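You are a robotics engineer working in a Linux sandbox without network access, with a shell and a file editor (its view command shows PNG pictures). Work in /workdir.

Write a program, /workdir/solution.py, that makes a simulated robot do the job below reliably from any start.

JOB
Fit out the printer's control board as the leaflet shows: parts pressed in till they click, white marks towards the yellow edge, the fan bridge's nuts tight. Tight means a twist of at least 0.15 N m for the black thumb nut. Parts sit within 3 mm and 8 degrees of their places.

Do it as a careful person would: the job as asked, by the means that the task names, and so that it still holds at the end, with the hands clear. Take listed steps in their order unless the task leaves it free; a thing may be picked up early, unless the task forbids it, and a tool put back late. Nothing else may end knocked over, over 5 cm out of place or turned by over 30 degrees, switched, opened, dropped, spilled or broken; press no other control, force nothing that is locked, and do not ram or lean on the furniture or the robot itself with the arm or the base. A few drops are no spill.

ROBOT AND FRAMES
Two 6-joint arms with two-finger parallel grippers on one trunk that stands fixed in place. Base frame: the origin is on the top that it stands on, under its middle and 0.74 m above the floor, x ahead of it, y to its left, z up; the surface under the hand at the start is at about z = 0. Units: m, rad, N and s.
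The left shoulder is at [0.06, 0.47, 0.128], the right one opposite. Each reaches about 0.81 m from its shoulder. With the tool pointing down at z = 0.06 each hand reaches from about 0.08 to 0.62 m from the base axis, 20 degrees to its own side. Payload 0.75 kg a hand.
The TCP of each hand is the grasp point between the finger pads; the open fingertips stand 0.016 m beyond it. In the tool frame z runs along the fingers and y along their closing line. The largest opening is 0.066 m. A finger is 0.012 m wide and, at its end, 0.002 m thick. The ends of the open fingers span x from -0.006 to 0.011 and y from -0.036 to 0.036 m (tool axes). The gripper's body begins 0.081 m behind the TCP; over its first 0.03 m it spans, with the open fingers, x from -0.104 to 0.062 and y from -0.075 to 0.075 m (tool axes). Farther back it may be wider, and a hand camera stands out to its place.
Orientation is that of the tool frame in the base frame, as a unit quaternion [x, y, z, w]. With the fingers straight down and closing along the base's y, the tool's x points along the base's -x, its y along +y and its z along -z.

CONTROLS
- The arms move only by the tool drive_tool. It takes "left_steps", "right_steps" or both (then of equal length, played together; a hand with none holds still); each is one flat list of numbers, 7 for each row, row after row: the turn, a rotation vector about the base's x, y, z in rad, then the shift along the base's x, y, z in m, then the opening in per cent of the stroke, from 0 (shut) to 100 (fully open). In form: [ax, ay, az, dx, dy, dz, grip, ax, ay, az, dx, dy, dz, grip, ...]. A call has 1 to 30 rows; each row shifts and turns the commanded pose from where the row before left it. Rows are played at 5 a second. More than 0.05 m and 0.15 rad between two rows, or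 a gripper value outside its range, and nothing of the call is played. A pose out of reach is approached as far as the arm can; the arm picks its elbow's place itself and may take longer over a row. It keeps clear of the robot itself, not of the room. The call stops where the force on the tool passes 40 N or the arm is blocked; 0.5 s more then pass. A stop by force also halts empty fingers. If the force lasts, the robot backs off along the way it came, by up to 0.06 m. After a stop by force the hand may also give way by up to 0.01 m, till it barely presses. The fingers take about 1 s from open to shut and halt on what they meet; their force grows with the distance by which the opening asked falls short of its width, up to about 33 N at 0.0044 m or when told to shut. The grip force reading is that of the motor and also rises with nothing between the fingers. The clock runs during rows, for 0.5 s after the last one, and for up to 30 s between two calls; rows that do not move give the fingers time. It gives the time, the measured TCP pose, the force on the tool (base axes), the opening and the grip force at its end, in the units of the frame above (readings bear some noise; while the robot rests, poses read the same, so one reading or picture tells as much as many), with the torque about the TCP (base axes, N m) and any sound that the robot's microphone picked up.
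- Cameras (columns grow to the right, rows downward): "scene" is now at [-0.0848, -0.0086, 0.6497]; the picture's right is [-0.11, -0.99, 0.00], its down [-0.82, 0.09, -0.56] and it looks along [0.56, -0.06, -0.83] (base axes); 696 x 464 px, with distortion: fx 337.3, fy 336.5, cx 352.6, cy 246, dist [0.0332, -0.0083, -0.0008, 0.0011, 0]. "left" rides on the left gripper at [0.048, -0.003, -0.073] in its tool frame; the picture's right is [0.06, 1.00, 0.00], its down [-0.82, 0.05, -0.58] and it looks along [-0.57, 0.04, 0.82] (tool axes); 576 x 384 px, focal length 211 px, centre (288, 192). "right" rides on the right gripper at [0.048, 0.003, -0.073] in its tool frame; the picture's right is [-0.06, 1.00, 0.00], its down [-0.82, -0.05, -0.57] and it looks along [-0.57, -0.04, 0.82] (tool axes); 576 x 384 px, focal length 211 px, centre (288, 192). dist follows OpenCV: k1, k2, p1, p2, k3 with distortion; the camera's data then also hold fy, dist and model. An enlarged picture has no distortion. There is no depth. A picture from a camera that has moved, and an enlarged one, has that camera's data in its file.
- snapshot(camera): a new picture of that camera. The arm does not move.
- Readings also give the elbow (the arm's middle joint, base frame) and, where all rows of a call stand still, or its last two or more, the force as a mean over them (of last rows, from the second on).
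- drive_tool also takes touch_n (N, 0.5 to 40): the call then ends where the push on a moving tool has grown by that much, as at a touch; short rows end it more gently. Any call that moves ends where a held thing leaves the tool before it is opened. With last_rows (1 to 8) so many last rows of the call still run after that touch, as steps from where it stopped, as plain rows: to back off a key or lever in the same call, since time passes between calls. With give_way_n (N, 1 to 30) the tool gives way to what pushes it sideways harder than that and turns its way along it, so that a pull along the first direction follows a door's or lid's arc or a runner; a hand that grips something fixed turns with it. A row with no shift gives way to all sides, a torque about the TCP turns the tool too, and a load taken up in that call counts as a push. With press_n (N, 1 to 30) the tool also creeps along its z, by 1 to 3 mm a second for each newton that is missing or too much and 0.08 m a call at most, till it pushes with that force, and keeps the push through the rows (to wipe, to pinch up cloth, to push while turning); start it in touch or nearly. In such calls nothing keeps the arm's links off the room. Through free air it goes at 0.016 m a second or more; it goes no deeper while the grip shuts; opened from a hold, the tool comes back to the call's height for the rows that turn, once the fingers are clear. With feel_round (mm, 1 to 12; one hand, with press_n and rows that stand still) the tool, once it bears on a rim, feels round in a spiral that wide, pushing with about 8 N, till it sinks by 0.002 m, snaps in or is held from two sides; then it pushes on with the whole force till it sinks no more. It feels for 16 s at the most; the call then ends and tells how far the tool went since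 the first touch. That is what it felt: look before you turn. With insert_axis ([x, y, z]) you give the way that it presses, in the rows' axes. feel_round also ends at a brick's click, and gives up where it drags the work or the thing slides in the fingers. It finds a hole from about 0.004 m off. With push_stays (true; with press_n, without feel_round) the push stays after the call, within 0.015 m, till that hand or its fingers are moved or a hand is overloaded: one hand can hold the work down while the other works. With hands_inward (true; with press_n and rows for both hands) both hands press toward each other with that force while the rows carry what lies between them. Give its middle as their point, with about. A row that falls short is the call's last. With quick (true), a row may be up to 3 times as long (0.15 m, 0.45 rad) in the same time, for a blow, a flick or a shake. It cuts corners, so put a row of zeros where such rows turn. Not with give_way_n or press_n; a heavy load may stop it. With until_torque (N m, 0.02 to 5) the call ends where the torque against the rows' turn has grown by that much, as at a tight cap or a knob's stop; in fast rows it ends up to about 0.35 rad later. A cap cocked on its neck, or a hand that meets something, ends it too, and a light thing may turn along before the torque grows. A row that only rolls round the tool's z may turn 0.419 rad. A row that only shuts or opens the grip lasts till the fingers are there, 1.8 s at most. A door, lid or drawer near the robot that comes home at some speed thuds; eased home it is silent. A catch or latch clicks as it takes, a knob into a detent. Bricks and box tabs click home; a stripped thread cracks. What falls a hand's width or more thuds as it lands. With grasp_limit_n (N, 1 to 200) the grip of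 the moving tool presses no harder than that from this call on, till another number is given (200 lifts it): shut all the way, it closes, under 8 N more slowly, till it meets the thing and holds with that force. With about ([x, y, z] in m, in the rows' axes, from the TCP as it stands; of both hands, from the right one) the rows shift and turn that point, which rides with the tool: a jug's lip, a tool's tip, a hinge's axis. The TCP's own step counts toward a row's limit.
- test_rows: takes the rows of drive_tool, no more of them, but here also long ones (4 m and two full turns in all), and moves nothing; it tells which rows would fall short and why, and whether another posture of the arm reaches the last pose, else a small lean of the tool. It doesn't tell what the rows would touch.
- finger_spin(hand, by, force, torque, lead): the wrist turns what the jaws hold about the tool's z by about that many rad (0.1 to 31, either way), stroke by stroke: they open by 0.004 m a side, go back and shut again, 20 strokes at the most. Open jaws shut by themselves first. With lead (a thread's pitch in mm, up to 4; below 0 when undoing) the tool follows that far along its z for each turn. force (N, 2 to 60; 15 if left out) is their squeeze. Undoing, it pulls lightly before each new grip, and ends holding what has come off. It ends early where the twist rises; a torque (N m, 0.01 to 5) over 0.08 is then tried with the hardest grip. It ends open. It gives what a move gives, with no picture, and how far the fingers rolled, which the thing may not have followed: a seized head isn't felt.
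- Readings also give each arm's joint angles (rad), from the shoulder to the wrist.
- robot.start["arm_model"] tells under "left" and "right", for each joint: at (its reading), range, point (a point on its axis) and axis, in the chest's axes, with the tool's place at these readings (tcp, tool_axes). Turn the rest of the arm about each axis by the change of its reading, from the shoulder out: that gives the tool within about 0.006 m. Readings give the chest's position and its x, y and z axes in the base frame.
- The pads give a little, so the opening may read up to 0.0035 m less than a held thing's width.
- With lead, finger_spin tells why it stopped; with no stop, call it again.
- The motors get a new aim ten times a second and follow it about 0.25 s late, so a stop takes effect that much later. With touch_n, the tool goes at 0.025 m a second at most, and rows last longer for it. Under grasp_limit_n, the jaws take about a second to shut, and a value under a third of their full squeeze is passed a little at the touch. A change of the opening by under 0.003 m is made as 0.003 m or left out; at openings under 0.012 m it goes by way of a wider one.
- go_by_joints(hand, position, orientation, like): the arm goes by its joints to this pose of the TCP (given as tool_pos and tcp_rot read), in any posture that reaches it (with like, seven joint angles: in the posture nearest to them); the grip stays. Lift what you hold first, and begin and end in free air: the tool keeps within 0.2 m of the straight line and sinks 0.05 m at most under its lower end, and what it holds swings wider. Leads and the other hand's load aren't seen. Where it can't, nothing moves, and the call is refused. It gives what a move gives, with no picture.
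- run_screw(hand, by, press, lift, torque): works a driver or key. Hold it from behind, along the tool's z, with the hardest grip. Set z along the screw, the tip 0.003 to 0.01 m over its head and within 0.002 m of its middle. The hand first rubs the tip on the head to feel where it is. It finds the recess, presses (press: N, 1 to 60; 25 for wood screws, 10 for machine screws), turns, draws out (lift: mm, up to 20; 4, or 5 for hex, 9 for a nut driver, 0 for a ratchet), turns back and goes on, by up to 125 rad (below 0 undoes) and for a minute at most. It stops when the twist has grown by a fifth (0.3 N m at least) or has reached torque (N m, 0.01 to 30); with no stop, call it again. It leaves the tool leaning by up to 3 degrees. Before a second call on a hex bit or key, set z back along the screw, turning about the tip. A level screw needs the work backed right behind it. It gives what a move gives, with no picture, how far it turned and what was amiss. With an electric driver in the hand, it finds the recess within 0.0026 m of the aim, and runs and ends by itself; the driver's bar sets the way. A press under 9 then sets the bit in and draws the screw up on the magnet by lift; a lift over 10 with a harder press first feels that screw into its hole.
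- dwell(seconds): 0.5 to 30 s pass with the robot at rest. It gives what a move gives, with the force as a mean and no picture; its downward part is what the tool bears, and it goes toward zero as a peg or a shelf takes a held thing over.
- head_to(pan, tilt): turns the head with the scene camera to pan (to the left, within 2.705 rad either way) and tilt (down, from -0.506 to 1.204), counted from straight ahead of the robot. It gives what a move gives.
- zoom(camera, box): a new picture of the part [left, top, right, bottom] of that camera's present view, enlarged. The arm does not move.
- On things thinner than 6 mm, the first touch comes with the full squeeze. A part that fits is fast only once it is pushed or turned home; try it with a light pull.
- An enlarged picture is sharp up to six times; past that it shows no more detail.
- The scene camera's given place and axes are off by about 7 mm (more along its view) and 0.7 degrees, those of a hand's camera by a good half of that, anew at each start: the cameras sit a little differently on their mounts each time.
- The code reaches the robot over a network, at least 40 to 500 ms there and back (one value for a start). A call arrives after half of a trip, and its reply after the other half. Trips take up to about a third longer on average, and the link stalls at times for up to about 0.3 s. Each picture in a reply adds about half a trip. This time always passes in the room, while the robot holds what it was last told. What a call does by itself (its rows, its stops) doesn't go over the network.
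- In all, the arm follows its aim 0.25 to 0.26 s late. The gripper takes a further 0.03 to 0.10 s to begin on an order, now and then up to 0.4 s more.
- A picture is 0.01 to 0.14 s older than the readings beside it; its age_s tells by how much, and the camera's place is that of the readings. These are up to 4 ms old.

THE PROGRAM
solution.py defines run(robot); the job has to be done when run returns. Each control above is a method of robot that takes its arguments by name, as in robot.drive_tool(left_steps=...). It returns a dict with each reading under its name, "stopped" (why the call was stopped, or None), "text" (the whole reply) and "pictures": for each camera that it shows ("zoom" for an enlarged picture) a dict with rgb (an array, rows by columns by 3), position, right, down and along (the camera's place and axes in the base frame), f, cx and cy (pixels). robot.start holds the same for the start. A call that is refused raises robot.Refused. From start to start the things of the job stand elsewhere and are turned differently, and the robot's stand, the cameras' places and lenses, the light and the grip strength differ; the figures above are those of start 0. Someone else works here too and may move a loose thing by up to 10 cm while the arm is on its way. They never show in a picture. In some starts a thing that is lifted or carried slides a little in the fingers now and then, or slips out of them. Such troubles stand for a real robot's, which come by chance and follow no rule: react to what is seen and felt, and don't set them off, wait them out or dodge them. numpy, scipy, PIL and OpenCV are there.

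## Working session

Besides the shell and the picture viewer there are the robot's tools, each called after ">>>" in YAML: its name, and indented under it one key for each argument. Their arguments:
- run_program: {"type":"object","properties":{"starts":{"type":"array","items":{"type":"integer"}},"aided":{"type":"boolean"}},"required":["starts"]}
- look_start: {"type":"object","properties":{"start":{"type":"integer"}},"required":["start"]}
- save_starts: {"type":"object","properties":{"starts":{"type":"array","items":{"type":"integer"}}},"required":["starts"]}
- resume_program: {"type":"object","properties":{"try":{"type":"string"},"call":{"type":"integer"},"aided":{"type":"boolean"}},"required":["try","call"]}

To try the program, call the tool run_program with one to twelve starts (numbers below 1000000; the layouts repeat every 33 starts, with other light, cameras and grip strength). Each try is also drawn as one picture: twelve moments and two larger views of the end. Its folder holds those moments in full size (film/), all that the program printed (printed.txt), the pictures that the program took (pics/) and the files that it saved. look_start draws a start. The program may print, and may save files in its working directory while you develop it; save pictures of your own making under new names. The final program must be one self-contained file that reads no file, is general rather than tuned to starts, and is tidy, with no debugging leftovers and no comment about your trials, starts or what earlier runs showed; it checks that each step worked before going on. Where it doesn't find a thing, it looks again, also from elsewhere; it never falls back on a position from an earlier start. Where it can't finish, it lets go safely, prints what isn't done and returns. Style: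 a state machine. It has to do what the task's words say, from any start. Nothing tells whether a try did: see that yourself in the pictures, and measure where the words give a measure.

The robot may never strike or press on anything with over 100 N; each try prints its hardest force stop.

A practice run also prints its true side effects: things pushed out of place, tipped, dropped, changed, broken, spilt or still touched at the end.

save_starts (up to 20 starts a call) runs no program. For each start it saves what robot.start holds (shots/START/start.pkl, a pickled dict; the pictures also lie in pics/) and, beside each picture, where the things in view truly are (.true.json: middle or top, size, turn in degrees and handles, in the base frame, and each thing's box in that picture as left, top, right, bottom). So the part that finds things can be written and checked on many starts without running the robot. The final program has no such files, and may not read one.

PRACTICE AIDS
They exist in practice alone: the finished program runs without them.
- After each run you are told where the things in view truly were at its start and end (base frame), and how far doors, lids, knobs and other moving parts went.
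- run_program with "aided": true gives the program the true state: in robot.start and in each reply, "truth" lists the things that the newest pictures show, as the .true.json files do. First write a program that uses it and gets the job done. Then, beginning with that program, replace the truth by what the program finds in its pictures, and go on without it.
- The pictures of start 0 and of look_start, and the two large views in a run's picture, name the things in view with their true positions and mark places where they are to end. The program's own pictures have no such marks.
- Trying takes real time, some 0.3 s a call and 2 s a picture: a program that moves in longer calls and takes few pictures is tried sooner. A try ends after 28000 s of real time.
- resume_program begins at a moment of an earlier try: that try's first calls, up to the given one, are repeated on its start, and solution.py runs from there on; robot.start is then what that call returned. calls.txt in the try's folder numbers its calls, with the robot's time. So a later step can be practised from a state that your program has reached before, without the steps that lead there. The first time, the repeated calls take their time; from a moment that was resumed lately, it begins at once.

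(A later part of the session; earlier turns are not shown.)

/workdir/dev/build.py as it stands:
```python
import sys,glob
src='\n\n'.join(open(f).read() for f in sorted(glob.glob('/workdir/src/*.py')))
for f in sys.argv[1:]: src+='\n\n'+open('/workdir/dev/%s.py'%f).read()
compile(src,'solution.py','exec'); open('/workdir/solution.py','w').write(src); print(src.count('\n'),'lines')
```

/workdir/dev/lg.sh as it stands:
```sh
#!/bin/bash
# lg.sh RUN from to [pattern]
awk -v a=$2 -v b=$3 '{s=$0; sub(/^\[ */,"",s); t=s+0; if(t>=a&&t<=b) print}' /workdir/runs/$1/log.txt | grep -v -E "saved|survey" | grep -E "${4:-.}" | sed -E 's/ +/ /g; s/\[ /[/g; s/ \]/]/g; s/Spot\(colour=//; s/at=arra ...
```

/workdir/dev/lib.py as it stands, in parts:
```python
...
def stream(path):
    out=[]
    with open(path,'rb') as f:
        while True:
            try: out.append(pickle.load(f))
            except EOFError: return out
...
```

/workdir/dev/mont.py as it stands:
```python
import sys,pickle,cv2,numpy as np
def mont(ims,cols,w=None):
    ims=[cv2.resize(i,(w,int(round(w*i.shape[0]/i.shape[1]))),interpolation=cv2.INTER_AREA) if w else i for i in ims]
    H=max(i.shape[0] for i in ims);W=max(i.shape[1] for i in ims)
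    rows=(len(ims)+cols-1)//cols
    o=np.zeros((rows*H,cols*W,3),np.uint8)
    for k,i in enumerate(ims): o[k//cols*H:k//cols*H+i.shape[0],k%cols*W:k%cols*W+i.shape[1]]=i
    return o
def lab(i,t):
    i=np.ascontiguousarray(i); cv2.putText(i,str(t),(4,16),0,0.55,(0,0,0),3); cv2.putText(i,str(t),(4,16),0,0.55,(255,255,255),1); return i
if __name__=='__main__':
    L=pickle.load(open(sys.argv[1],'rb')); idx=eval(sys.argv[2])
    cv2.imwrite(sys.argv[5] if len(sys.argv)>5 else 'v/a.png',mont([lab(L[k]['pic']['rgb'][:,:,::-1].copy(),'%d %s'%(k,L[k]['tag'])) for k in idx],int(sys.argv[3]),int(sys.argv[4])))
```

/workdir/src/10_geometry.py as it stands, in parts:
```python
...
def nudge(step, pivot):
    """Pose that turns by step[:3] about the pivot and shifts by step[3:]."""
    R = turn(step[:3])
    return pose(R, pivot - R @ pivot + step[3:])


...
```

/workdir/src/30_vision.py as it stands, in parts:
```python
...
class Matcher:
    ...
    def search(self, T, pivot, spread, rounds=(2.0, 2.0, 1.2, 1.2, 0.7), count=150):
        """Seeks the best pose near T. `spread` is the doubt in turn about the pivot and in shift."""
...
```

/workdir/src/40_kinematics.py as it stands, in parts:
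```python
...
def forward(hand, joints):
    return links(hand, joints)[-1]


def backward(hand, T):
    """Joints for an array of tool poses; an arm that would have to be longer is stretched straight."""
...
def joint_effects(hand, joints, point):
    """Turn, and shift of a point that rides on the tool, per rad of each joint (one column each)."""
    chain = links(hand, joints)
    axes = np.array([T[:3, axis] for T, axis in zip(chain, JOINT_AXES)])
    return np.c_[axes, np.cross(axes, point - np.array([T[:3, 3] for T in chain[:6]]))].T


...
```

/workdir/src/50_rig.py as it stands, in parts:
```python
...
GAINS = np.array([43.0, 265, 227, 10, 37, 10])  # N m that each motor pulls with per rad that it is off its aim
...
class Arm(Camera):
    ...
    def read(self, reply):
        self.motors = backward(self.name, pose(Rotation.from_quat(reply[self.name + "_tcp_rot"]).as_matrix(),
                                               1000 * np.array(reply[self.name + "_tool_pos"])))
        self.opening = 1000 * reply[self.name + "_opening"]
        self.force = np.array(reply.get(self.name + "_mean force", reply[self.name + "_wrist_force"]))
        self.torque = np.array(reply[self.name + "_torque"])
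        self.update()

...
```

```bash
cd /workdir && cat > /tmp/t.py <<'EOF'
exec(open('/workdir/dev/lib.py').read())
import re
run,h,a,b=sys.argv[1],sys.argv[2],int(sys.argv[3]),int(sys.argv[4])
far=[int(re.search(r'#(\d+)',l).group(1)) for l in open('/workdir/runs/%s/log.txt'%run) if 'out of reach' in l]
last=None
for c in stream('/workdir/runs/%s/calls.pkl'%run):
    A=c['arms'][h]; q=A['motors']; T=forward(h,q)
    if h+'_steps' in c['args']:
        rows=np.reshape(c['args'][h+'_steps'],(-1,7))
        E=joint_effects(h,q,T[:3,3]); tau=-(E[3:].T@A['force']/1000+E[:3].T@A['torque']); est=forward(h,q+tau/GAINS)
        if last is not None:
            cmd=last
            for r in rows: cmd=nudge(np.r_[r[:3],1000*r[3:6]],cmd[:3,3])@cmd
            d=(backward(h,cmd)-(q+tau/GAINS))*1000
            if a<=c['n']<=b: print(c['n'],len(rows),'lead',(tau/GAINS*1000).round(0),'surprise',d.round(0),'q',q.round(2),'o %.0f'%A['opening'],(c['stopped'] or '')[:20])
        last=est
EOF
python3 /tmp/t.py 031_start1 left 130 190
```

```text
130 21 lead [  4.  -1.  -5. -11. -22.  -3.] surprise [ -3.  17. -28. -17.  31.  15.] q [-1.18  0.19  1.61 -0.28  1.15  0.04] o 66 
132 8 lead [ 1.  2.  8. 12. 21. -0.] surprise [  9. -22.   4. -33. -52.  22.] q [-1.31  0.18  1.87 -0.22  0.69  0.44] o 66 
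135 21 lead [  8.  -4.  -9.  -7. -41.   2.] surprise [ -23.  -95.  211.   56. -127.   21.] q [-1.31  0.89  0.73 -0.19  1.93  2.59] o 66 
138 30 lead [-7.  2.  2. -6. -0.  2.] surprise [ 14.  55. -87.   8.  62.  -7.] q [-1.4   0.52  1.27  0.01  1.4  -0.75] o 33 
139 3 lead [ 7.  3.  3. 17.  2.  1.] surprise [-14.   0.  -4. -23.  -0.   2.] q [-1.4   0.52  1.31  0.01  1.35 -0.75] o 33 
140 5 lead [ 7.  1.  2. 17.  5. -0.] surprise [ 4.  4. -8.  0.  4. -3.] q [-1.4   0.54  1.44  0.01  1.15 -0.76] o 33 
142 2 lead [ 3.  2.  8. -4. 27. -5.] surprise [ -1. -28.  -1.  23. -26.  -0.] q [-1.4   0.53  1.46  0.02  1.12 -0.77] o 33 
143 5 lead [ 1.  3.  3. -6.  3. -4.] surprise [ 1. 30.  0.  5. 22. -6.] q [-1.4   0.54  1.49  0.02  1.08 -0.77] o 33 
144 2 lead [ -5.  -1.  -6.  -5. -22.   0.] surprise [ 5.  2. -5.  0. 29.  1.] q [-1.4   0.55  1.49  0.02  1.07 -0.78] o 33 
145 2 lead [ 5. -4. -0.  1. 11. -4.] surprise [ -9. -20.  -7.  -9. -30.  10.] q [-1.4   0.55  1.49  0.03  1.08 -0.77] o 33 
146 1 lead [-2. -1.  0. -9.  6. -0.] surprise [ 6. -3. -0. 13.  5. -6.] q [-1.4   0.55  1.49  0.02  1.08 -0.77] o 23 
147 7 lead [ 2. -4. -3.  1.  1.  0.] surprise [ -2.  -8.  12. -13.   2.   1.] q [-1.4   0.5   1.43  0.03  1.19 -0.77] o 23 
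149 21 lead [  1.  -2.  -6.  10. -35.  -3.] surprise [ 20. -38. 111. -52. -43.   9.] q [-0.95  0.71  0.65  0.03  1.76 -2.21] o 23 
150 5 lead [ 1.  2. 10.  1. 50.  4.] surprise [  4. -28. -14.   7. -86.   1.] q [-0.94  0.64  0.94 -0.    1.53 -2.21] o 23 
152 2 lead [ -1.  -1.  -7.   5. -35.   1.] surprise [ 4. 32.  3. -2. 89. -1.] q [-0.94  0.65  0.93  0.01  1.53 -2.2 ] o 23 
153 2 lead [  2.  -0.  -6.   7. -35.   4.] surprise [-5. -2.  2. -3. -2. -8.] q [-0.93  0.65  0.92 -0.    1.53 -2.2 ] o 23 
154 2 lead [-10.  -1.   2. -15.  16.  -1.] surprise [  9. -29.  10.  19. -57.   7.] q [-0.94  0.65  0.92  0.01  1.54 -2.2 ] o 23 
155 2 lead [ 9. -2.  4. 10. 27.  1.] surprise [-13.   1.  -5. -31. -12.   2.] q [-0.94  0.65  0.93  0.    1.53 -2.2 ] o 23 
156 3 lead [ 3.  2.  7.  4. 36. -5.] surprise [  0.  -1.   2.  14. -14.   7.] q [-0.93  0.65  0.93 -0.    1.52 -2.2 ] o 23 
157 3 lead [ 5. 19. 16.  4. 22.  2.] surprise [ -1.  15.  -8.   3.  19. -10.] q [-0.93  0.65  0.93 -0.01  1.52 -2.2 ] o 23 
159 25 lead [12.  7.  5. 24.  6. -0.] surprise [ 13. -26.  72. -81. -47.  43.] q [-0.91  0.65  0.94 -0.05  1.51  2.71] o 23 
161 2 lead [  6. -12. -10. -50. -15.   2.] surprise [  9.   1.  15.  57.  11. -10.] q [-0.89  0.65  0.94 -0.09  1.51  2.73] o 23 
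162 1 lead [  1.  -4.  -5.  -9. -14.   1.] surprise [  3.  -9.  -3. -29.  -4.  -0.] q [-0.89  0.65  0.94 -0.1   1.52  2.74] o 40 
163 3 lead [-11.  -4.  -7. -14. -29.   2.] surprise [ 8.  2.  1. 11. 13.  2.] q [-0.92  0.65  0.91 -0.04  1.54  2.75] o 40 
164 14 lead [  1.  -3.  -8.   1. -37.   3.] surprise [ -4.  25. -38. -24.  45. -12.] q [-0.94  0.65  0.91  0.    1.54 -2.7 ] o 40 
166 2 lead [ 0.  4.  3.  0.  5. -0.] surprise [ -7.  -8.   6.  12. -49.  10.] q [-0.95  0.66  0.94  0.04  1.51 -2.71] o 40 
167 2 lead [-0. -3.  3. -6. 27. -1.] surprise [  5. -29.   1.  -1. -21.   4.] q [-0.94  0.66  0.94  0.02  1.51 -2.71] o 40 
168 2 lead [-0.  2.  8. -4. 40. -1.] surprise [  1.   4.  -9.  -4. -10.   4.] q [-0.94  0.64  0.95  0.02  1.51 -2.71] o 40 
169 2 lead [ 17.  -2.  -8.  29. -37.   1.] surprise [-17.  30.   5. -33.  75.  -5.] q [-0.94  0.65  0.94  0.02  1.52 -2.7 ] o 40 
170 1 lead [  1.   2.  -2.   7. -17.   2.] surprise [ 16.  -7.  -1.  22. -21.  -1.] q [-0.94  0.65  0.94  0.02  1.52 -2.7 ] o 23 
171 2 lead [ 1. 12.  8.  2.  2.  1.] surprise [ -2.  -1.  -2.   7. -17.   0.] q [-0.94  0.65  0.94  0.02  1.52 -2.7 ] o 23 
172 19 lead [-9.  2.  0. -7. -5.  0.] surprise [15. 10.  0. -8. 12. 21.] q [-0.93  0.64  0.97 -0.02  1.49  2.7 ] o 23 
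173 2 lead [-14.   7.   8. -62.  14.  -1.] surprise [ 10. -32.   9.  43. -45. -12.] q [-0.92  0.64  0.98 -0.04  1.48  2.72] o 23 
174 1 lead [-0.  4.  8. -1. 30. -2.] surprise [-14.   2.  -2. -55.  -9.   1.] q [-0.92  0.64  0.98 -0.05  1.48  2.72] o 40 
175 2 lead [ -6.  -2.  -7.  -8. -37.  -2.] surprise [ 3. 24.  4. 11. 71.  6.] q [-0.93  0.64  0.94 -0.01  1.51  2.73] o 40 
176 14 lead [ -8.  -2.  -8. -12. -39.   0.] surprise [ 12.  17. -29. -16.  31.  -9.] q [-0.94  0.65  0.94  0.02  1.52 -2.7 ] o 40 
178 2 lead [13.  3.  3. 23.  3. -2.] surprise [-26.  -6.   6. -27. -45.   6.] q [-0.94  0.65  0.93  0.04  1.52 -2.7 ] o 40 
179 2 lead [ 2.  3.  9. -3. 43.  1.] surprise [ 15. -27. -13.  19. -40.  -0.] q [-0.94  0.65  0.95  0.02  1.52 -2.7 ] o 40 
180 2 lead [-3. -4. -3. -3.  1.  1.] surprise [ 7.  8.  1. -0. 42.  1.] q [-0.94  0.65  0.94  0.02  1.52 -2.7 ] o 40 
181 1 lead [ 6. -2.  1. -8. 18. -3.] surprise [ -9.  -2.  -4.   5. -13.   4.] q [-0.94  0.65  0.94  0.02  1.51 -2.7 ] o 22 
182 2 lead [ -3.  16.  15. -20.  30.  -0.] surprise [  6.  13.   1.  15. -14.  -4.] q [-0.94  0.65  0.94  0.01  1.52 -2.7 ] o 22 
183 19 lead [ 1.  1. -1. 10. -6.  1.] surprise [ 10. -17.  68. -72. -19.  33.] q [-0.92  0.64  0.96 -0.02  1.5   2.7 ] o 22 
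184 2 lead [ -4.  -0.  -1. -63.  -7.  -6.] surprise [ 13. -23.  11.  59. -21.   1.] q [-0.92  0.65  0.96 -0.04  1.5   2.71] o 22 
185 1 lead [ 1.  1.  5.  2. 22.  2.] surprise [ -6.   1. -10. -58. -15. -11.] q [-0.92  0.64  0.96 -0.05  1.49  2.71] o 39 
186 2 lead [ -6.  -2.  -7.  -4. -33.   2.] surprise [-3. 19.  3. 18. 52.  1.] q [-0.92  0.65  0.94 -0.02  1.52  2.72] o 39 
187 14 lead [  7.  -3.  -8.  10. -33.  -6.] surprise [  1.  18. -33. -36.  31.   3.] q [-0.94  0.65  0.94  0.02  1.52 -2.7 ] o 39 
189 5 lead [  5.  -4.  -9.  17. -42.   4.] surprise [-2. -2.  7. -2. 11.  4.] q [-0.96  0.67  0.77  0.05  1.67 -2.71] o 39 
190 2 lead [ -9.  -1.  -4.  -9. -18.   2.] surprise [ 11. -21.  20.  29. -42.  -2.] q [-0.96  0.68  0.75  0.05  1.68 -2.71] o 39 
```

```bash
cd /workdir && cat > dev/x10.py <<'EOF'
def run(robot):
    def tell(k,r): print(k,r['clock'],r['left_tool_pos'],Rotation.from_quat(r['left_tcp_rot']).as_matrix()[:,2].round(3),np.delete(r['left_joint angles'],2),r['left_wrist_force'],r['left_torque'],[l for l in r['text'].split('\n') if not l.startswith(('clock','left','right','chest','head pan'))]); return r
    def go(tag,**k):
        try: r=robot.go_by_joints(hand='left',**k); tell(tag,r); return r
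        except robot.Refused as e: print(tag,'refused',e)
    r=robot.drive_tool(left_steps=[0,0,0,0,0,0,60])
    r=robot.drive_tool(left_steps=[0,0,0,0,0,0.02,60]*3); tell('up',r)
    p,o,j=list(r['left_tool_pos']),list(r['left_tcp_rot']),list(r['left_joint angles'])
    go('same',position=p,orientation=o,like=j)
    for k in range(2): tell('zero',robot.drive_tool(left_steps=[0,0,0,0,0,0,60]*3))
    z=Rotation.from_quat(o).as_matrix()[:,2]
    for k in range(0,14,2): tell(k,robot.drive_tool(left_steps=[*map(float,-z*0.386),0,0,0,60]*2))
    for k in range(0,14,7): tell('back',robot.drive_tool(left_steps=[*map(float,z*0.386),0,0,0,60]*7))
    for k in range(0,14,7): tell('on',robot.drive_tool(left_steps=[*map(float,-z*0.386),0,0,0,60]*7))
    tell('back',robot.drive_tool(left_steps=[*map(float,z*0.386),0,0,0,60]*14))
    go('same',position=p,orientation=o,like=j)
    for a in (-2.7,-5.4,-2.7,0):
        R=Rotation.from_quat(o)*Rotation.from_rotvec([0,0,a]); k=list(j); k[6]-=a
        go('roll',position=p,orientation=R.as_quat().tolist(),like=k)
EOF
python3 dev/build.py x10
```

```text
2813 lines
```

>>> resume_program:
  try: "031_start1"
  call: 183

```text
start 1: the program ran to its end; ended at 328 s after 22 calls; force stops 0; side effects: none; picture: runs/035_start1/film.png
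truly, at the start (base frame, m): fan bridge middle [0.453, 0.27, 0.016], turned 110.0 degrees; blue driver module middle [0.374, 0.331, 0.008], turned -167.0 degrees; blue driver module middle [0.283, 0.372, 0.012], turned 160.0 degrees; gold driver module middle [0.34, 0.174, 0.016], turned 57.0 degrees; gold driver module middle [0.32, 0.125, 0.016], turned 7.0 degrees; red driver module middle [0.36, 0.1, 0.02], turned -90.0 degrees; processor module middle [0.314, 0.24, 0.015], turned 77.0 degrees; wireless module middle [0.3, 0.175, 0.015], turned -90.0 degrees; plug-in relay middle [0.103, 0.311, 0.008], turned 54.0 degrees; plug-in relay middle [0.216, 0.197, 0.016], turned -122.0 degrees; red fuse middle [0.31, -0.229, 0.011], turned 153.0 degrees; blue fuse middle [0.203, -0.21, 0.011], turned 173.0 degrees; yellow fuse middle [0.343, -0.182, 0.011], turned -26.0 degrees; green terminal block middle [0.365, -0.353, 0.015], turned -115.0 degrees; green terminal block middle [0.064, -0.33, 0.007], turned 179.0 degrees; orange terminal block middle [0.144, -0.23, 0.007], turned 180.0 degrees
truly, at the end (base frame, m): fan bridge middle [0.382, -0.05, 0.104], turned -89.0 degrees; blue driver module middle [0.374, 0.331, 0.008], turned -167.0 degrees; blue driver module middle [0.283, 0.372, 0.012], turned 160.0 degrees; gold driver module middle [0.34, 0.174, 0.016], turned 57.0 degrees; gold driver module middle [0.32, 0.126, 0.016], turned 7.0 degrees; red driver module middle [0.36, 0.1, 0.02], turned -90.0 degrees; processor module middle [0.314, 0.24, 0.015], turned 77.0 degrees; wireless module middle [0.3, 0.175, 0.015], turned -90.0 degrees; plug-in relay middle [0.103, 0.311, 0.008], turned 54.0 degrees; plug-in relay middle [0.216, 0.197, 0.016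], turned -122.0 degrees; red fuse middle [0.31, -0.229, 0.011], turned 153.0 degrees; blue fuse middle [0.203, -0.21, 0.011], turned 173.0 degrees; yellow fuse middle [0.343, -0.182, 0.011], turned -27.0 degrees; green terminal block middle [0.427, -0.36, 0.015], turned -115.0 degrees; green terminal block middle [0.064, -0.33, 0.007], turned 179.0 degrees; orange terminal block middle [0.144, -0.23, 0.007], turned 180.0 degrees
, 0.0415, 0.1722] [-0.008 -0.016 -1.   ] [ 0.925  0.686  0.719  0.017  1.728 -2.707] [0.4, -0.5, 2.0] [0.01, 0.03, -0.01] []
0 298.5 [0.3785, 0.0421, 0.1688] [-0.009 -0.011 -1.   ] [ 0.925  0.686  0.73   0.014  1.721 -1.939] [-0.2, 1.0, 0.4] [0.02, 0.04, 0.02] []
2 299.6 [0.378, 0.0421, 0.1684] [-0.015 -0.011 -1.   ] [ 0.925  0.688  0.728  0.016  1.726 -1.169] [-4.1, 5.8, -2.7] [-0.05, -0.05, 0.0] []
4 300.6 [0.3788, 0.0416, 0.1682] [-0.01 -0.01 -1.  ] [ 0.925  0.695  0.717  0.014  1.728 -0.394] [1.7, -3.7, 2.3] [0.11, 0.03, 0.01] []
6 301.6 [0.3786, 0.0416, 0.166] [-0.012 -0.007 -1.   ] [0.925 0.696 0.721 0.016 1.728 0.375] [1.7, -3.2, 1.1] [0.09, 0.0, -0.01] []
8 302.5 [0.3786, 0.0417, 0.166] [-0.013 -0.008 -1.   ] [0.925 0.696 0.721 0.016 1.728 1.147] [2.2, -3.8, 2.5] [0.07, -0.01, 0.0] []
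10 303.5 [0.3786, 0.0416, 0.1677] [-0.012 -0.007 -1.   ] [0.925 0.696 0.716 0.016 1.731 1.915] [-3.6, 7.6, -2.2] [-0.03, -0.04, -0.03] []
12 304.5 [0.3789, 0.0415, 0.1673] [-0.014 -0.007 -1.   ] [0.925 0.696 0.717 0.014 1.73  2.693] [-1.8, 3.1, -0.8] [-0.09, -0.02, 0.0] []
back 306.4 [0.3781, 0.0423, 0.1669] [-0.015 -0.004 -1.   ] [0.925 0.696 0.719 0.014 1.735 0.002] [-4.6, 5.7, -1.2] [-0.04, -0.05, 0.02] []
back 308.4 [0.378, 0.0415, 0.1632] [-0.019 -0.003 -1.   ] [ 0.925  0.696  0.731  0.017  1.723 -2.704] [2.3, -1.8, 2.0] [0.08, -0.02, 0.02] []
on 310.4 [0.3781, 0.0422, 0.1636] [-0.019 -0.002 -1.   ] [ 0.925  0.696  0.73   0.016  1.726 -0.014] [-2.6, 3.1, -2.0] [-0.07, -0.04, -0.03] []
on 312.4 [0.3776, 0.0423, 0.1642] [-0.018 -0.    -1.   ] [0.925 0.696 0.728 0.017 1.728 2.688] [-3.3, 4.0, -2.2] [-0.04, -0.08, 0.01] []
back 315.8 [0.3776, 0.0422, 0.1618] [-0.021 -0.001 -1.   ] [ 0.925  0.696  0.735  0.017  1.721 -2.705] [-1.8, 1.6, -2.0] [-0.06, -0.02, 0.02] []
same 316.6 [0.3776, 0.0426, 0.1637] [-0.02   0.001 -1.   ] [ 0.925  0.696  0.73   0.016  1.728 -2.705] [-4.1, 3.9, -2.3] [-0.08, -0.02, -0.01] []
roll 319.4 [0.3781, 0.0427, 0.1641] [-0.018  0.    -1.   ] [ 0.925  0.696  0.728  0.014  1.728 -0.014] [-2.9, 3.3, -1.5] [-0.1, 0.01, -0.01] []
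roll 322.1 [0.3781, 0.0421, 0.165] [-0.02  -0.002 -1.   ] [0.925 0.696 0.726 0.017 1.728 2.688] [-3.0, 4.0, -2.0] [-0.06, -0.09, -0.02] []
roll 324.8 [0.3778, 0.0424, 0.1651] [-0.021 -0.003 -1.   ] [ 0.925  0.696  0.726  0.017  1.731 -0.002] [-3.9, 5.2, -2.8] [-0.02, -0.04, 0.02] []
roll 327.6 [0.378, 0.042, 0.1646] [-0.019 -0.003 -1.   ] [ 0.925  0.696  0.726  0.017  1.728 -2.705] [0.2, -0.3, -0.3] [-0.02, 0.04, 0.0] []
```

```bash
cd /workdir && W=140 dev/lg.sh 031_start0 150 900 "STATE (pick|put|start|tigh|check)|placed|roll [0-9-]*\.[0-9]*[1-46-9]|roll -?5|roll 4|TROUBLE|next grasp|first grasp" | sed 's/elbow/e/; s/True//' 
```

```text
[175 #94] STATE pick thumb nut cpu 9
[175 #94] first grasp right z [0. 0. -1.] y [0. 1. 0.] tip [0. 0. 4.1] w 23.8 c 0.07 lean 2 slant 0
[198 #105] next grasp (8.0) None | held z [-0.03 0.02 -1.] y [0.01 1. 0.02] tip [-0.61 0.15 3.59] w 24.0 c 0.00
[198 #105] STATE put_down thumb nut cpu 10
[222 #114] TROUBLE the thumb nut had to be set down
[260 #132] STATE pick thumb nut cpu 14
[260 #132] first grasp left z [0. 0. -1.] y [-0.95 0.31 0.] tip [-0.99 -3.04 4.1] w 23.8 c 0.30 lean 0 slant 0
[278 #143] next grasp (0.1) None | held z [0.01 -0.01 -1.] y [-0.96 0.28 -0.01] tip [-0.8 -3.28 6.81] w 23.6 c 0.00
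[278 #143] STATE start_nut thumb nut cpu 14
[300 #156] roll 3.67  q6 2.70 T 0.00 F [1.7 -2.7 7.1] tcp [337.11 95.79 127.01] lean 1.1 e 1.36
[308 #161] roll -5.40  q6 -2.70 T 0.00 F [0.6 0. 1.2] tcp [336.96 93.33 127.35] lean 0.2 e 1.35
[308 #162] placed e 0.81 [1.28 1.33 147.26] [0.1 -0.18 6.74] board [292.66 0.29]
[319 #167] roll 5.40  q6 2.69 T 0.03 F [1.5 -1.8 3.8] tcp [336.32 95.97 122.57] lean 0.2 e 1.37
[326 #171] roll -5.38  q6 -2.70 T -0.01 F [-0.8 1.4 -1.3] tcp [337.4 94.98 127.81] lean 0.1 e 1.35
[326 #172] placed e 0.81 [-2.32 0.79 -163.55] [-0.07 0.13 5.98] board [292.66 0.29]
[339 #179] roll 5.40  q6 2.69 T 0.01 F [3.1 -3.5 8.7] tcp [336.9 95.64 122.33] lean 0.2 e 1.37
[346 #183] roll -5.38  q6 -2.70 T 0.04 F [-3.2 1.9 0.3] tcp [336.28 94.83 125.32] lean 0.3 e 1.36
[346 #184] placed e 0.83 [-0.56 0.29 -110.47] [0.34 0.04 5.13] board [292.66 0.29]
[359 #191] roll 5.40  q6 2.70 T 0.03 F [0.1 0.4 -3.9] tcp [336.61 95.83 122.06] lean 0.6 e 1.36
[366 #195] roll -5.40  q6 -2.69 T -0.03 F [1.3 -2.9 -0.7] tcp [336.78 93.89 127.97] lean 0.2 e 1.35
[366 #196] placed e 0.81 [-0.08 1.69 -58.99] [0.19 0.17 4.57] board [291.92 1.18]
[379 #203] roll 5.40  q6 2.70 T 0.04 F [0.2 0. -1.3] tcp [335.51 96.34 121.58] lean 0.6 e 1.38
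[386 #207] roll -5.40  q6 -2.70 T 0.01 F [0.7 -1. -2.4] tcp [336.03 95.54 129.94] lean 0.5 e 1.36
[386 #208] placed e 0.55 [0.24 1.05 -9.3] [-0.65 -1.29 3.] board [291.72 1.82]
[398 #214] roll 5.40  q6 2.69 T 0.02 F [1. -1.5 -4.3] tcp [334.83 97.47 120.05] lean 0.7 e 1.38
[405 #218] roll -5.39  q6 -2.70 T 0.00 F [3.9 -5.4 0.5] tcp [336.88 95.02 127.17] lean 0.9 e 1.37
[405 #219] placed e 0.64 [0.66 0.36 43.2] [0.04 -0.93 2.68] board [291.72 1.82]
[417 #226] roll 5.40 False q6 0.35 T -0.09 F [0.1 0.5 2.2] tcp [333.37 98.22 120.3] lean 0.4 e 1.39
[417 #226] STATE tighten thumb nut cpu 16
[428 #236] STATE check_nut thumb nut cpu 16
[428 #237] placed e 0.61 [1.15 -0.01 -149.77] [-1.05 -0.25 3.68] board [291.72 1.82]
[446 #245] STATE pick thumb nut cpu 18
[446 #245] first grasp right z [0. 0. -1.] y [-0.59 0.81 0.] tip [-2.59 -1.88 4.1] w 23.8 c 0.10 lean 1 slant 0
[467 #257] next grasp (0.4) None | held z [-0.01 -0. -1.] y [-0.58 0.81 0.] tip [-1.38 -0.84 4.43] w 24.0 c 0.00
[467 #257] STATE start_nut thumb nut cpu 19
[487 #267] roll 2.51  q6 0.28 T 0.03 F [6.9 6.2 11.5] tcp [338.99 -91.89 125.89] lean 1.2 e 1.36
[494 #272] roll -2.98  q6 -2.69 T 0.00 F [0.7 0.4 0.7] tcp [335.46 -91.37 126.8] lean 0.4 e 1.34
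[494 #273] placed e 0.80 [1.09 0.24 -141.1] [-0.51 -0.77 7.97] board [291.72 1.82]
[504 #278] roll 5.40  q6 2.70 T -0.02 F [-0.8 -0.6 5.2] tcp [336.65 -94.54 123.93] lean 0.2 e 1.36
[512 #282] roll -5.41  q6 -2.69 T -0.04 F [-1.9 -1.6 -0.5] tcp [334.96 -92.69 124.69] lean 0.5 e 1.35
[512 #283] placed e 0.80 [1.13 0.12 -88.55] [-0.5 -0.54 6.87] board [291.72 1.82]
[524 #290] roll 5.40  q6 2.70 T 0.03 F [-0.5 -0.8 4.5] tcp [336.36 -96.34 121.64] lean 0.4 e 1.37
[532 #294] roll -5.40  q6 -2.69 T -0.02 F [-0.6 -2.9 0.4] tcp [334.67 -93.1 126.28] lean 0.7 e 1.35
[532 #295] placed e 0.79 [1.37 -0.59 -37.11] [-0.37 -0.24 5.74] board [292.02 0.71]
[544 #302] roll 5.40  q6 2.71 T 0.03 F [-0.7 -0.6 -0.5] tcp [335.84 -94.19 123.11] lean 0.5 e 1.37
[552 #306] roll -5.41  q6 -2.70 T -0.04 F [-1.6 -3.8 -0.8] tcp [336.6 -95.22 125.08] lean 0.6 e 1.35
[552 #307] placed e 0.74 [0.45 -0.78 15.85] [0.07 -0.1 4.15] board [292.02 0.71]
[565 #314] roll 5.40  q6 2.69 T 0.02 F [-0.6 -0.3 -4.9] tcp [336.73 -94.16 121.04] lean 0.4 e 1.37
[572 #318] roll -5.38  q6 -2.70 T 0.02 F [-1.5 -2. -0.3] tcp [336.68 -94.9 123.32] lean 0.3 e 1.36
[572 #319] placed e 0.77 [0.17 -1.19 67.8] [0.12 0.15 2.92] board [292.02 0.71]
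[585 #326] roll 5.40  q6 2.68 T 0.02 F [0. 1.9 0.4] tcp [336.94 -94.65 120.95] lean 0.3 e 1.37
[592 #330] roll -5.38  q6 -2.70 T 0.01 F [-2.6 -4.3 -0.4] tcp [335.88 -95.3 122.52] lean 0.3 e 1.37
[592 #331] placed e 0.76 [-0.39 -1.27 118.75] [-0.47 -0.48 3.26] board [292.02 0.71]
[601 #335] roll 5.40 False q6 1.82 T -0.16 F [0.2 1.9 -0.1] tcp [335.21 -98.1 118.06] lean 0.7 e 1.38
[601 #335] STATE tighten thumb nut cpu 21
[612 #344] STATE check_nut thumb nut cpu 21
[612 #345] placed e 0.87 [-2.14 2.03 -147.75] [-0.4 0.91 1.84] board [291.37 -0.5]
```

```bash
cd /workdir && cat src/80_planner.py
```

```text
# ---------------------------------------------------------------------------------------------
# Planning grasps
# ---------------------------------------------------------------------------------------------

SPARE = 4.5       # how far each finger stands off a part before it closes
RELEASE = 2.5     # and how far it opens to let a fitted part go
HAND_OVER = 1.0   # the cost of passing a part on; all costs are in this measure
FETCHING_OUT = 7.0  # and that of setting it down to take it anew
LUMP = Shape([block(20, 20, (-10, 12), "white")], 4)  # stands for a part that has not been recognised
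FINGER_EDGES = np.array([(x0 + back * slope, y0 + back * flare, 16 - back) for back in (0, 1.5, 3, 5, 7, 10, 14, 20, 30, 45)
                         for x0, slope in ((-1.8, -0.36), (8.2, 0.21)) for y0, flare in ((0, 0.1), (1.6, 0.43))]
                        + [(x, y, 16) for x in (0.7, 3.2, 5.7) for y in (0, 1.6)], "f")
PALM_BALLS = np.array([(*middle, radius) for link, middle, radius in ARM_BALLS if link == 6 and middle[2] < -60], "f")


@dataclass
class Grasps:
    """Poses of the tool in a part's frame, with the widths between the fingers and the costs."""
    tool: np.ndarray
    width: np.ndarray
    cost: np.ndarray
    slant: np.ndarray = None  # by so much the fingers close askew, and turn the part into their line

    def __post_init__(self):
        if self.slant is None:
            self.slant = np.zeros_like(self.cost)

    def __getitem__(self, index):
        return Grasps(*(values[index] for values in vars(self).values()))

    def __len__(self):
        return len(self.cost)

    def __add__(self, other):
        return Grasps(*(np.concatenate(pair) for pair in zip(vars(self).values(), vars(other).values())))

    def dearer(self, cost):
        """Those that stay possible at this further cost."""
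        return Grasps(self.tool, self.width, self.cost + cost, self.slant)[np.isfinite(cost)]

    def turned(self, turns):
        """The same holds, for each of some turns that leave the part looking the same."""
        return functools.reduce(Grasps.__add__, [Grasps(S @ self.tool, self.width, self.cost, self.slant) for S in turns])

    def slanted(self, angle):
        return Grasps(self.tool, self.width, self.cost + 4 * abs(angle), np.full(len(self), angle))

    @property
    def closing(self):
        """The tool's poses while the fingers close."""
        turns = np.broadcast_to(np.eye(4), self.tool.shape).copy()
        turns[..., :3, :3] = spin(0, self.slant)
        return self.tool @ shift(TIP - 3 * Z) @ turns @ shift(3 * Z - TIP)

    def best(self, count):
        return self[np.argsort(self.cost)[:count]]


def seen_from(tools, points):
    """Points in the frames of an array of tools."""
    return (np.asarray(points, "f") - tools[..., None, :3, 3].astype("f")) @ tools[..., :3, :3].astype("f")


def finger_distance(points, width, spare):
    """How far points of the tool's frame lie, at least, from the room that the fingers sweep to take a thing."""
    x, y, back = points[..., 0], np.abs(points[..., 1]) - (width[..., None] / 2).astype("f"), 16 - points[..., 2]
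    wide = np.minimum(back, 62)
    sides = np.maximum((-1.8 - 0.36 * wide - x) * 0.94, (x - 8.2 - 0.21 * wide) * 0.98)
    return np.maximum(np.maximum(sides, np.maximum(-back, back - 85)), np.maximum(-y, (y - spare - 1.6 - 0.43 * wide) * 0.92))


def finger_points(points, width):
    """Points given for one shut finger, on both fingers at each of these widths."""
    moved = points + (width[:, None, None] / 2 * Y).astype("f")
    return np.concatenate([moved, moved * np.array([1, -1, 1], "f")], 1)


def placed(tools, points):
    """Points of each tool's frame in the frame that the tools are given in."""
    return points @ np.swapaxes(tools[..., :3, :3], -1, -2).astype("f") + tools[..., None, :3, 3].astype("f")


@functools.lru_cache(None)
def grasps_of(kind):
    """All ways to pinch a kind of part, the dearer the less of the pads they put on it."""
    pad = np.array([(x, 0, z) for x in np.linspace(-1, 7.4, 7) for z in np.linspace(10.4, 15.6, 7)])
    tools, widths, costs = [], [], []
    for grip, angle, sense in itertools.product(kind.grips, np.arange(24) * 15 * DEG, (-1, 1)):
        low, high, closing = np.array(grip.low, float), np.array(grip.high, float), np.eye(3)[grip.axis]
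        R = frame(spin(grip.axis, angle) @ np.roll(closing, 1), sense * closing)
        wide, _, deep = np.abs(R.T) @ (high - low) / 2
        for bite, side in itertools.product((3, 4.2, 6, 8.5, 12), np.arange(-4, 5) * 3.2):
            if abs(side) < wide + 2:
                T = pose(R, (low + high) / 2 + R @ ((side, 0, bite - deep) - TIP))
                inside = np.minimum(carry(T, pad) - low, high - carry(T, pad)).min(1)
                share = np.mean(np.clip(inside / 1.5, 0, 1))
                if share > 0.16:
                    tools.append(T)
                    widths.append((high - low) @ closing)
                    costs.append(grip.cost + 3 * max(0, 0.5 - share) + 0.2 * (1 - share) + 0.1 * abs(np.sin(2 * angle)))
    grasps = Grasps(np.array(tools), np.array(widths), np.array(costs))
    own = seen_from(grasps.tool, kind.body.points)
    proud = np.abs(own[..., 1]) > grasps.width[:, None] / 2 + 0.3
    free = np.where(proud, finger_distance(own, grasps.width, SPARE), 9).min(1)
    grasps = grasps.dearer(np.where(free > 0.8, 0.3 * np.clip(2 - free, 0, 2), np.inf))
    return grasps.turned(kind.symmetry[:max(1, len(kind.symmetry) // 2)])


def hand_clearance(tools, widths, spare, things):
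    """Free room between the hand, in each of these poses, and some things."""
    tips = placed(tools, TIP[None].astype("f"))[:, 0]
    middle = tips.mean(0)
    corners = finger_points(np.array([(x, y, z) for x, z in ((-1.8, 16), (8.2, 16)) for y in (0, spare + 1.6)]
                                     + [(x, spare + 18.8, -24) for x in (-16.2, 16.7)], "f"), widths)
    corners, palm = placed(tools, corners), placed(tools, PALM.corners[None].astype("f"))
    free, edges = np.full(len(tools), 20.0), [np.zeros((0, 3))]
    for shape, place in things:
        distance = shape.distance(carry(inverse(place), middle))
        if distance < 80:
            free = np.minimum(free, shape.distance(carry(inverse(place), corners)).min(1))
        if distance < 200 and carry(place, shape.hull)[:, 2].max() > middle[2] + 10:
            free = np.minimum(free, shape.distance(carry(inverse(place), palm)).min(1) - 6)
        if distance < 200:
            edges.append(carry(place, shape.points))
    edges = np.vstack(edges)
    away, above = np.linalg.norm(edges[:, :2] - middle[:2], axis=1), edges[:, 2] - tips[:, 2].min()
    close, high = edges[(above > -8) & (away < 45 + 1.5 * above) & (away < 110)], edges[(above > 25) & (away < 200)][::3]
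    for k in range(0, len(tools), 200):
        some = slice(k, k + 200)
        if len(close):
            free[some] = np.minimum(free[some], finger_distance(seen_from(tools[some], close), widths[some], spare).min(1))
        if len(high):
            free[some] = np.minimum(free[some], PALM.distance(seen_from(tools[some], high)).min(1) - 6)
    return free


def sharing_cost(first, second):
    """For each pair of grasps, the cost of two hands holding the part like that at once."""
    cost = np.full((len(first), len(second)), np.inf)
    a, b = np.nonzero(first.tool[:, :3, 2] @ second.tool[:, :3, 2].T < np.cos(68 * DEG))
    palms = [placed(grasps.tool, PALM_BALLS[None, :, :3]) for grasps in (first, second)]
    edges = [placed(grasps.tool, finger_points(FINGER_EDGES, grasps.width)) for grasps in (first, second)]
    for k in range(0, len(a), 3000):
        i, j = a[k:k + 3000], b[k:k + 3000]
        free = finger_distance(seen_from(second.tool[j], edges[0][i]), second.width[j], SPARE).min(1)
        i, j, free = i[free > 0.7], j[free > 0.7], free[free > 0.7]
        free = np.minimum(free, finger_distance(seen_from(first.tool[i], edges[1][j]), first.width[i], SPARE).min(1))
        apart = np.linalg.norm(palms[0][i, :, None] - palms[1][j, None], axis=-1) - PALM_BALLS[:, 3] - PALM_BALLS[:, 3:]
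        free = np.minimum(free, apart.min((1, 2)) / 4)
        opposed = np.maximum(0, -(first.tool[i, :3, 2] * second.tool[j, :3, 2]).sum(1) - 0.5)
        cost[i, j] = np.where(free > 0.7, 0.5 * np.clip(2.7 - free, 0, 2) + opposed, np.inf)
    return cost


def strain(postures):
    """The cost of working in these postures: near the joints' limits, stretched, or with a straight wrist."""
    cost = (4 * np.maximum(0, 0.2 - leeway(postures)) + 3 * np.maximum(0, 0.7 - postures[..., 4])
            + 1.5 * np.maximum(0, 1 - postures[..., 2]) + 10 * np.maximum(0, 0.7 - postures[..., 2]))
    return np.where((leeway(postures) > 0.02) & (postures[..., 2] > 0.45), cost, np.inf)


def lean(tools):
    return np.arccos(np.clip(-tools[..., 2, 2], -1, 1))


class Planner:
    """Finds the cheapest way to get a part from where it is into a hand that can fit it at its seat."""

    def __init__(self, bench, kind, seat):
        self.bench, self.room, self.kind, self.seat = bench, bench.room, kind, shift(seat)
        self.whim = 0.0  # after a failure, costs are shaken by this much to give another plan a chance
        self.targets = {}

    def reach_cost(self, arm, tools):
        postures = backward(arm.name, tools)
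        cost = np.maximum(strain(postures), strain(backward(arm.name, tools @ shift(-20 * Z))))
        fine = np.isfinite(cost)
        cost[fine] += np.where(self.room.clearance(arm, postures[fine], True, LINKS) > 5, 0, np.inf)
        return cost + RANDOM.uniform(0, self.whim, len(cost))

    def fitting(self, arm, grasps):
        """The grasps with which an arm can fit the part, at what that costs."""
        bench, kind = self.bench, self.kind
        grasps = grasps[lean(grasps.tool) < 33 * DEG]
        tools = bench.board @ self.seat @ grasps.tool
        if kind is NUT:  # the wrist turns it, upright, and from the far end of its range if it can
            reach = {name: norm((bench.board @ self.seat)[:2, 3] - shoulder[:2]) for name, shoulder in SHOULDERS.items()}
            cost = (0.5 * (lean(grasps.tool) / (7 * DEG)) ** 2 + 0.2 * np.linalg.norm(grasps.tool[:, :2, 3], axis=1)
                    + 0.06 * (backward(arm.name, tools)[:, 5] - JOINT_LOW[5])
                    + (np.inf if reach[arm.name] > max(545, min(reach.values())) else 0))
        else:
            off_centre = np.linalg.norm((grasps.tool @ (*(TIP - 3 * Z), 1))[:, :2], axis=1)
            cost = 0.5 * (lean(grasps.tool) / (13 * DEG)) ** 2 + (0.03 if kind is BRIDGE else 0.1) * off_centre
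        end_on = np.maximum(0, 20 * DEG - np.arccos(unit((grasps.tool @ arm.mount)[:, :3, 3])[:, 2])) * kind.shape.high[2] / 8
        grasps = grasps.dearer(cost + end_on + self.reach_cost(arm, tools))
        if len(grasps) == 0:
            return grasps
        things = [(BOARD_BODY, bench.board)] + bench.mounted()
        begun, home = (hand_clearance(bench.board @ self.seat @ shift(lift * Z) @ grasps.tool, grasps.width, RELEASE, things)
                       for lift in (max(2.0, kind.stem - 3), -1.0))
        return grasps.dearer(np.where(begun > 0.8, 0.25 * np.clip(3 - begun, 0, 3) + 0.15 * np.clip(1 - home, 0, 3), np.inf))

    def obstacles(self, part, rise=0.0):
        """The things that stand about on the bench."""
        bench = self.bench
        things = [(HOLDERS, shift(rise * Z) @ bench.mat), (BOARD_BODY, bench.board), (LEAFLET, bench.leaflet)]
        things += [(MAST, np.eye(4)), (BASES, np.eye(4))] + bench.mounted()
        things += [(other.kind.body, other.pose) for other in bench.parts if other is not part]
        return things + [(LUMP, shift(spot.at)) for spot in bench.spots
                         if spot.area > 120 and spot.at[2] < 30 and norm(spot.at - part.middle) > 25]

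    def picking(self, arm, part, slant):
        """The grasps with which an arm can pick the part up, at what that costs."""
        bench, grasps = self.bench, grasps_of(self.kind)
        grasps = grasps.slanted(slant) + grasps.slanted(-slant) if slant else grasps
        grasps = grasps[lean(part.pose @ grasps.closing) < 52 * DEG]
        tools = part.pose @ grasps.closing
        start = carry(inverse(bench.board), part.middle)
        blind = BOARD_BODY.cast(start, (inverse(bench.board) @ tools @ arm.mount)[:, :3, 3] - start)[0] < 1
        grasps = grasps.dearer(0.6 * (lean(tools) / (45 * DEG)) ** 2 + 1.5 * blind + self.reach_cost(arm, tools)).best(900)
        if len(grasps) == 0:
            return grasps
        rise = np.clip(bench.afloat(self.kind, part.pose, bench.floors()), -5, 3)
        tools = part.pose @ grasps.closing
        floor = hand_clearance(tools, grasps.width, SPARE, [(shape, shift(rise * Z) @ place) for shape, place in bench.floors()])
        free = hand_clearance(tools, grasps.width, SPARE, self.obstacles(part, rise))
        return grasps.dearer(np.where((floor > 0) & (free > -2), 0.2 * np.clip(1.5 - floor, 0, 2) + 0.3 * np.clip(3 - free, 0, 5)
                                      + 2 * (free < 0), np.inf))

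    def goals(self, arm, detour):
        """Grasps that an arm may take over, with the cost from there on: to fit the part, or to pass it back."""
        if (arm, detour) not in self.targets:
            grasps = grasps_of(self.kind)
            if detour:
                ends, between = self.goals(self.bench.rig.other(arm), False).best(30), grasps.dearer(RANDOM.uniform(0, 0.25, len(grasps))).best(300)
                onward = (sharing_cost(between, ends) + ends.cost).min(1, initial=np.inf)
                self.targets[arm, detour] = between.dearer(HAND_OVER + onward).best(150)
            else:
                self.targets[arm, detour] = self.fitting(arm, grasps).best(80)
        return self.targets[arm, detour]

    def onward(self, arm, holds, bound):
        """The cheapest way on from one of these holds: its cost, the hold, and the other hand's grasp, if it takes over."""
        turned = holds.turned(self.kind.symmetry)
        direct = self.fitting(arm, turned).best(1)
        best = (bound, None, None)
        if len(direct) and direct.cost[0] < bound:
            k = np.abs(turned.tool - direct.tool[0]).sum((1, 2)).argmin()
            best = (direct.cost[0], holds[k % len(holds)], None)
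        holds = holds.best(150)
        for detour in (False, True):
            if best[0] > holds.cost.min() + (1 + detour) * HAND_OVER:
                goals = self.goals(self.bench.rig.other(arm), detour)
                cost = holds.cost[:, None] + HAND_OVER + sharing_cost(holds, goals) + goals.cost
                if cost.size and cost.min() < best[0]:
                    i, j = np.unravel_index(cost.argmin(), cost.shape)
                    best = (cost[i, j], holds[i], goals[j])
        return best

    def first_grasp(self, part):
        """The arm that picks the part up, and its grasp. A part that is hemmed in is first only fetched out."""
        best, choice = np.inf, None
        for slant in (0, 14 * DEG, 27 * DEG):
            for arm in sorted(self.bench.rig.arms, key=lambda arm: norm(SHOULDERS[arm.name] - part.middle)):
                holds = self.picking(arm, part, slant) if best > 3.5 + 4 * slant or not slant else []
                if len(holds):
                    cost, hold, _ = self.onward(arm, holds, min(best, holds.cost.min() + FETCHING_OUT))
                    if hold is None:
                        hold = holds.best(1)[0]
                        cost = hold.cost + FETCHING_OUT
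                    if cost < best:
                        best, choice = cost, (arm, hold)
        if choice is None:
            raise Trouble(f"there is no way to take the {self.kind.name}")
        return choice

    def hold(self, part):
        return Grasps(inverse(part.place)[None], np.array([part.holder.opening + 1.2]), np.zeros(1))

    def best_seat(self, part):
        """The held part's pose in the board's frame when it is fitted, whichever way round suits the arm."""
        costs = [self.fitting(part.holder, self.hold(part).turned([S])).cost.min(initial=np.inf) for S in self.kind.symmetry]
        return self.seat @ self.kind.symmetry[np.argmin(costs)]

    def resting_place(self, part):
        """A tool pose that sets the held part down in the open, as flat as the hand lets it."""
        bench, arm, count = self.bench, part.holder, 400
        faces = ConvexHull(self.kind.body.hull).equations[:, :3] @ part.place[:3, :3].T
        tools = np.tile(np.eye(4), (count, 1, 1))
        downs = np.vstack([Z, faces[faces[:, 2] > np.cos(45 * DEG)]])
        choice = RANDOM.integers(len(downs), size=count)
        tools[:, :3, :3] = spin(2, RANDOM.uniform(-np.pi, np.pi, count)) @ np.array([align(down, -Z) for down in downs])[choice]
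        tools[:, :2, 3] = RANDOM.uniform((130, -330), (480, 330), (count, 2))
        lowest = placed(tools, carry(part.place, self.kind.body.hull)[None])[..., 2].min(1)
        tips = placed(tools, finger_points(FINGER_EDGES, np.full(count, arm.opening + 2 * RELEASE)))[..., 2].min(1)
        edge = MAT.distance(carry(inverse(bench.mat), tools[:, :3, 3] * (1, 1, 0) + 4 * Z))
        tools[:, 2, 3] = np.where(edge < 0, carry(bench.mat, MAT.high)[2], 0) + 1 - np.minimum(lowest, tips)
        middles = placed(tools, carry(part.place, self.kind.shape.middle)[None, None])[:, 0]
        free = np.min([shape.distance(carry(inverse(place), middles)) for shape, place in self.obstacles(part)], 0) - self.kind.shape.radius
        board = BOARD_BODY.distance(carry(inverse(bench.board), middles))
        rim = np.abs(np.abs(carry(inverse(bench.mat), middles)[:, :2]) - MAT.high[:2]).min(1)
        cost = (np.maximum(0, 45 - free) / 10 + np.maximum(0, 90 - board) / 15 + np.maximum(0, lowest - tips) / 4 + 0.5 * (choice == 0)
                + 2 * (rim < self.kind.shape.radius) + np.abs(middles[:, 1]) / 300 + lean(tools) + self.reach_cost(arm, tools))
        if not np.isfinite(cost).any():
            raise Trouble(f"there is no room for the {self.kind.name}")
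        return tools[cost.argmin()]

    def meeting(self, part, grasp):
        """The giver's posture for a hand-over: low, beside the board, and easy for both arms."""
        giver, count = part.holder, 6000
        taker, hold = self.bench.rig.other(giver), inverse(part.place)
        poses = np.tile(np.eye(4), (count, 1, 1))
        poses[:, :3, :3] = Rotation.from_quat(RANDOM.normal(size=(count, 4))).as_matrix()
        poses[:, :3, 3] = RANDOM.uniform((140, -140, 80), (300, 140, 220), (count, 3))
        poses = poses[(lean(poses @ hold) < 105 * DEG) & (lean(poses @ grasp.tool) < 105 * DEG)]
        cost = poses[:, 2, 3] / 150 + np.clip(carry(inverse(self.bench.board), poses[:, :3, 3])[:, 0] + 110, 0, 50) / 50
        for arm, tool in ((giver, hold), (taker, grasp.tool)):
            for back in (0, 55):
                postures = backward(arm.name, poses @ tool @ shift(-back * Z))
                cost += strain(postures) / 2 + 0.1 * np.maximum(0, np.abs(postures[:, 3]) - 1)
                fine = np.isfinite(cost)
                poses, postures, cost = poses[fine], postures[fine], cost[fine]
                cost += np.where(self.room.clearance(arm, postures, True) > 8, 0, np.inf)
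        theirs, radii = arm_balls(taker, backward(taker.name, poses @ grasp.tool), grasp.width)
        postures = backward(giver.name, poses @ hold)
        own, own_radii = arm_balls(giver, postures, giver.opening)
        apart = np.linalg.norm(own[:, :, None] - theirs[:, None], axis=-1) - own_radii[:, None] - radii
        cost += np.where(np.minimum(apart[:, LINKS].min((1, 2)), apart[:, :, LINKS].min((1, 2))) > 15, 0, np.inf)
        if not np.isfinite(cost).any():
            raise Trouble("the hands cannot meet")
        return postures[cost.argmin()]
```

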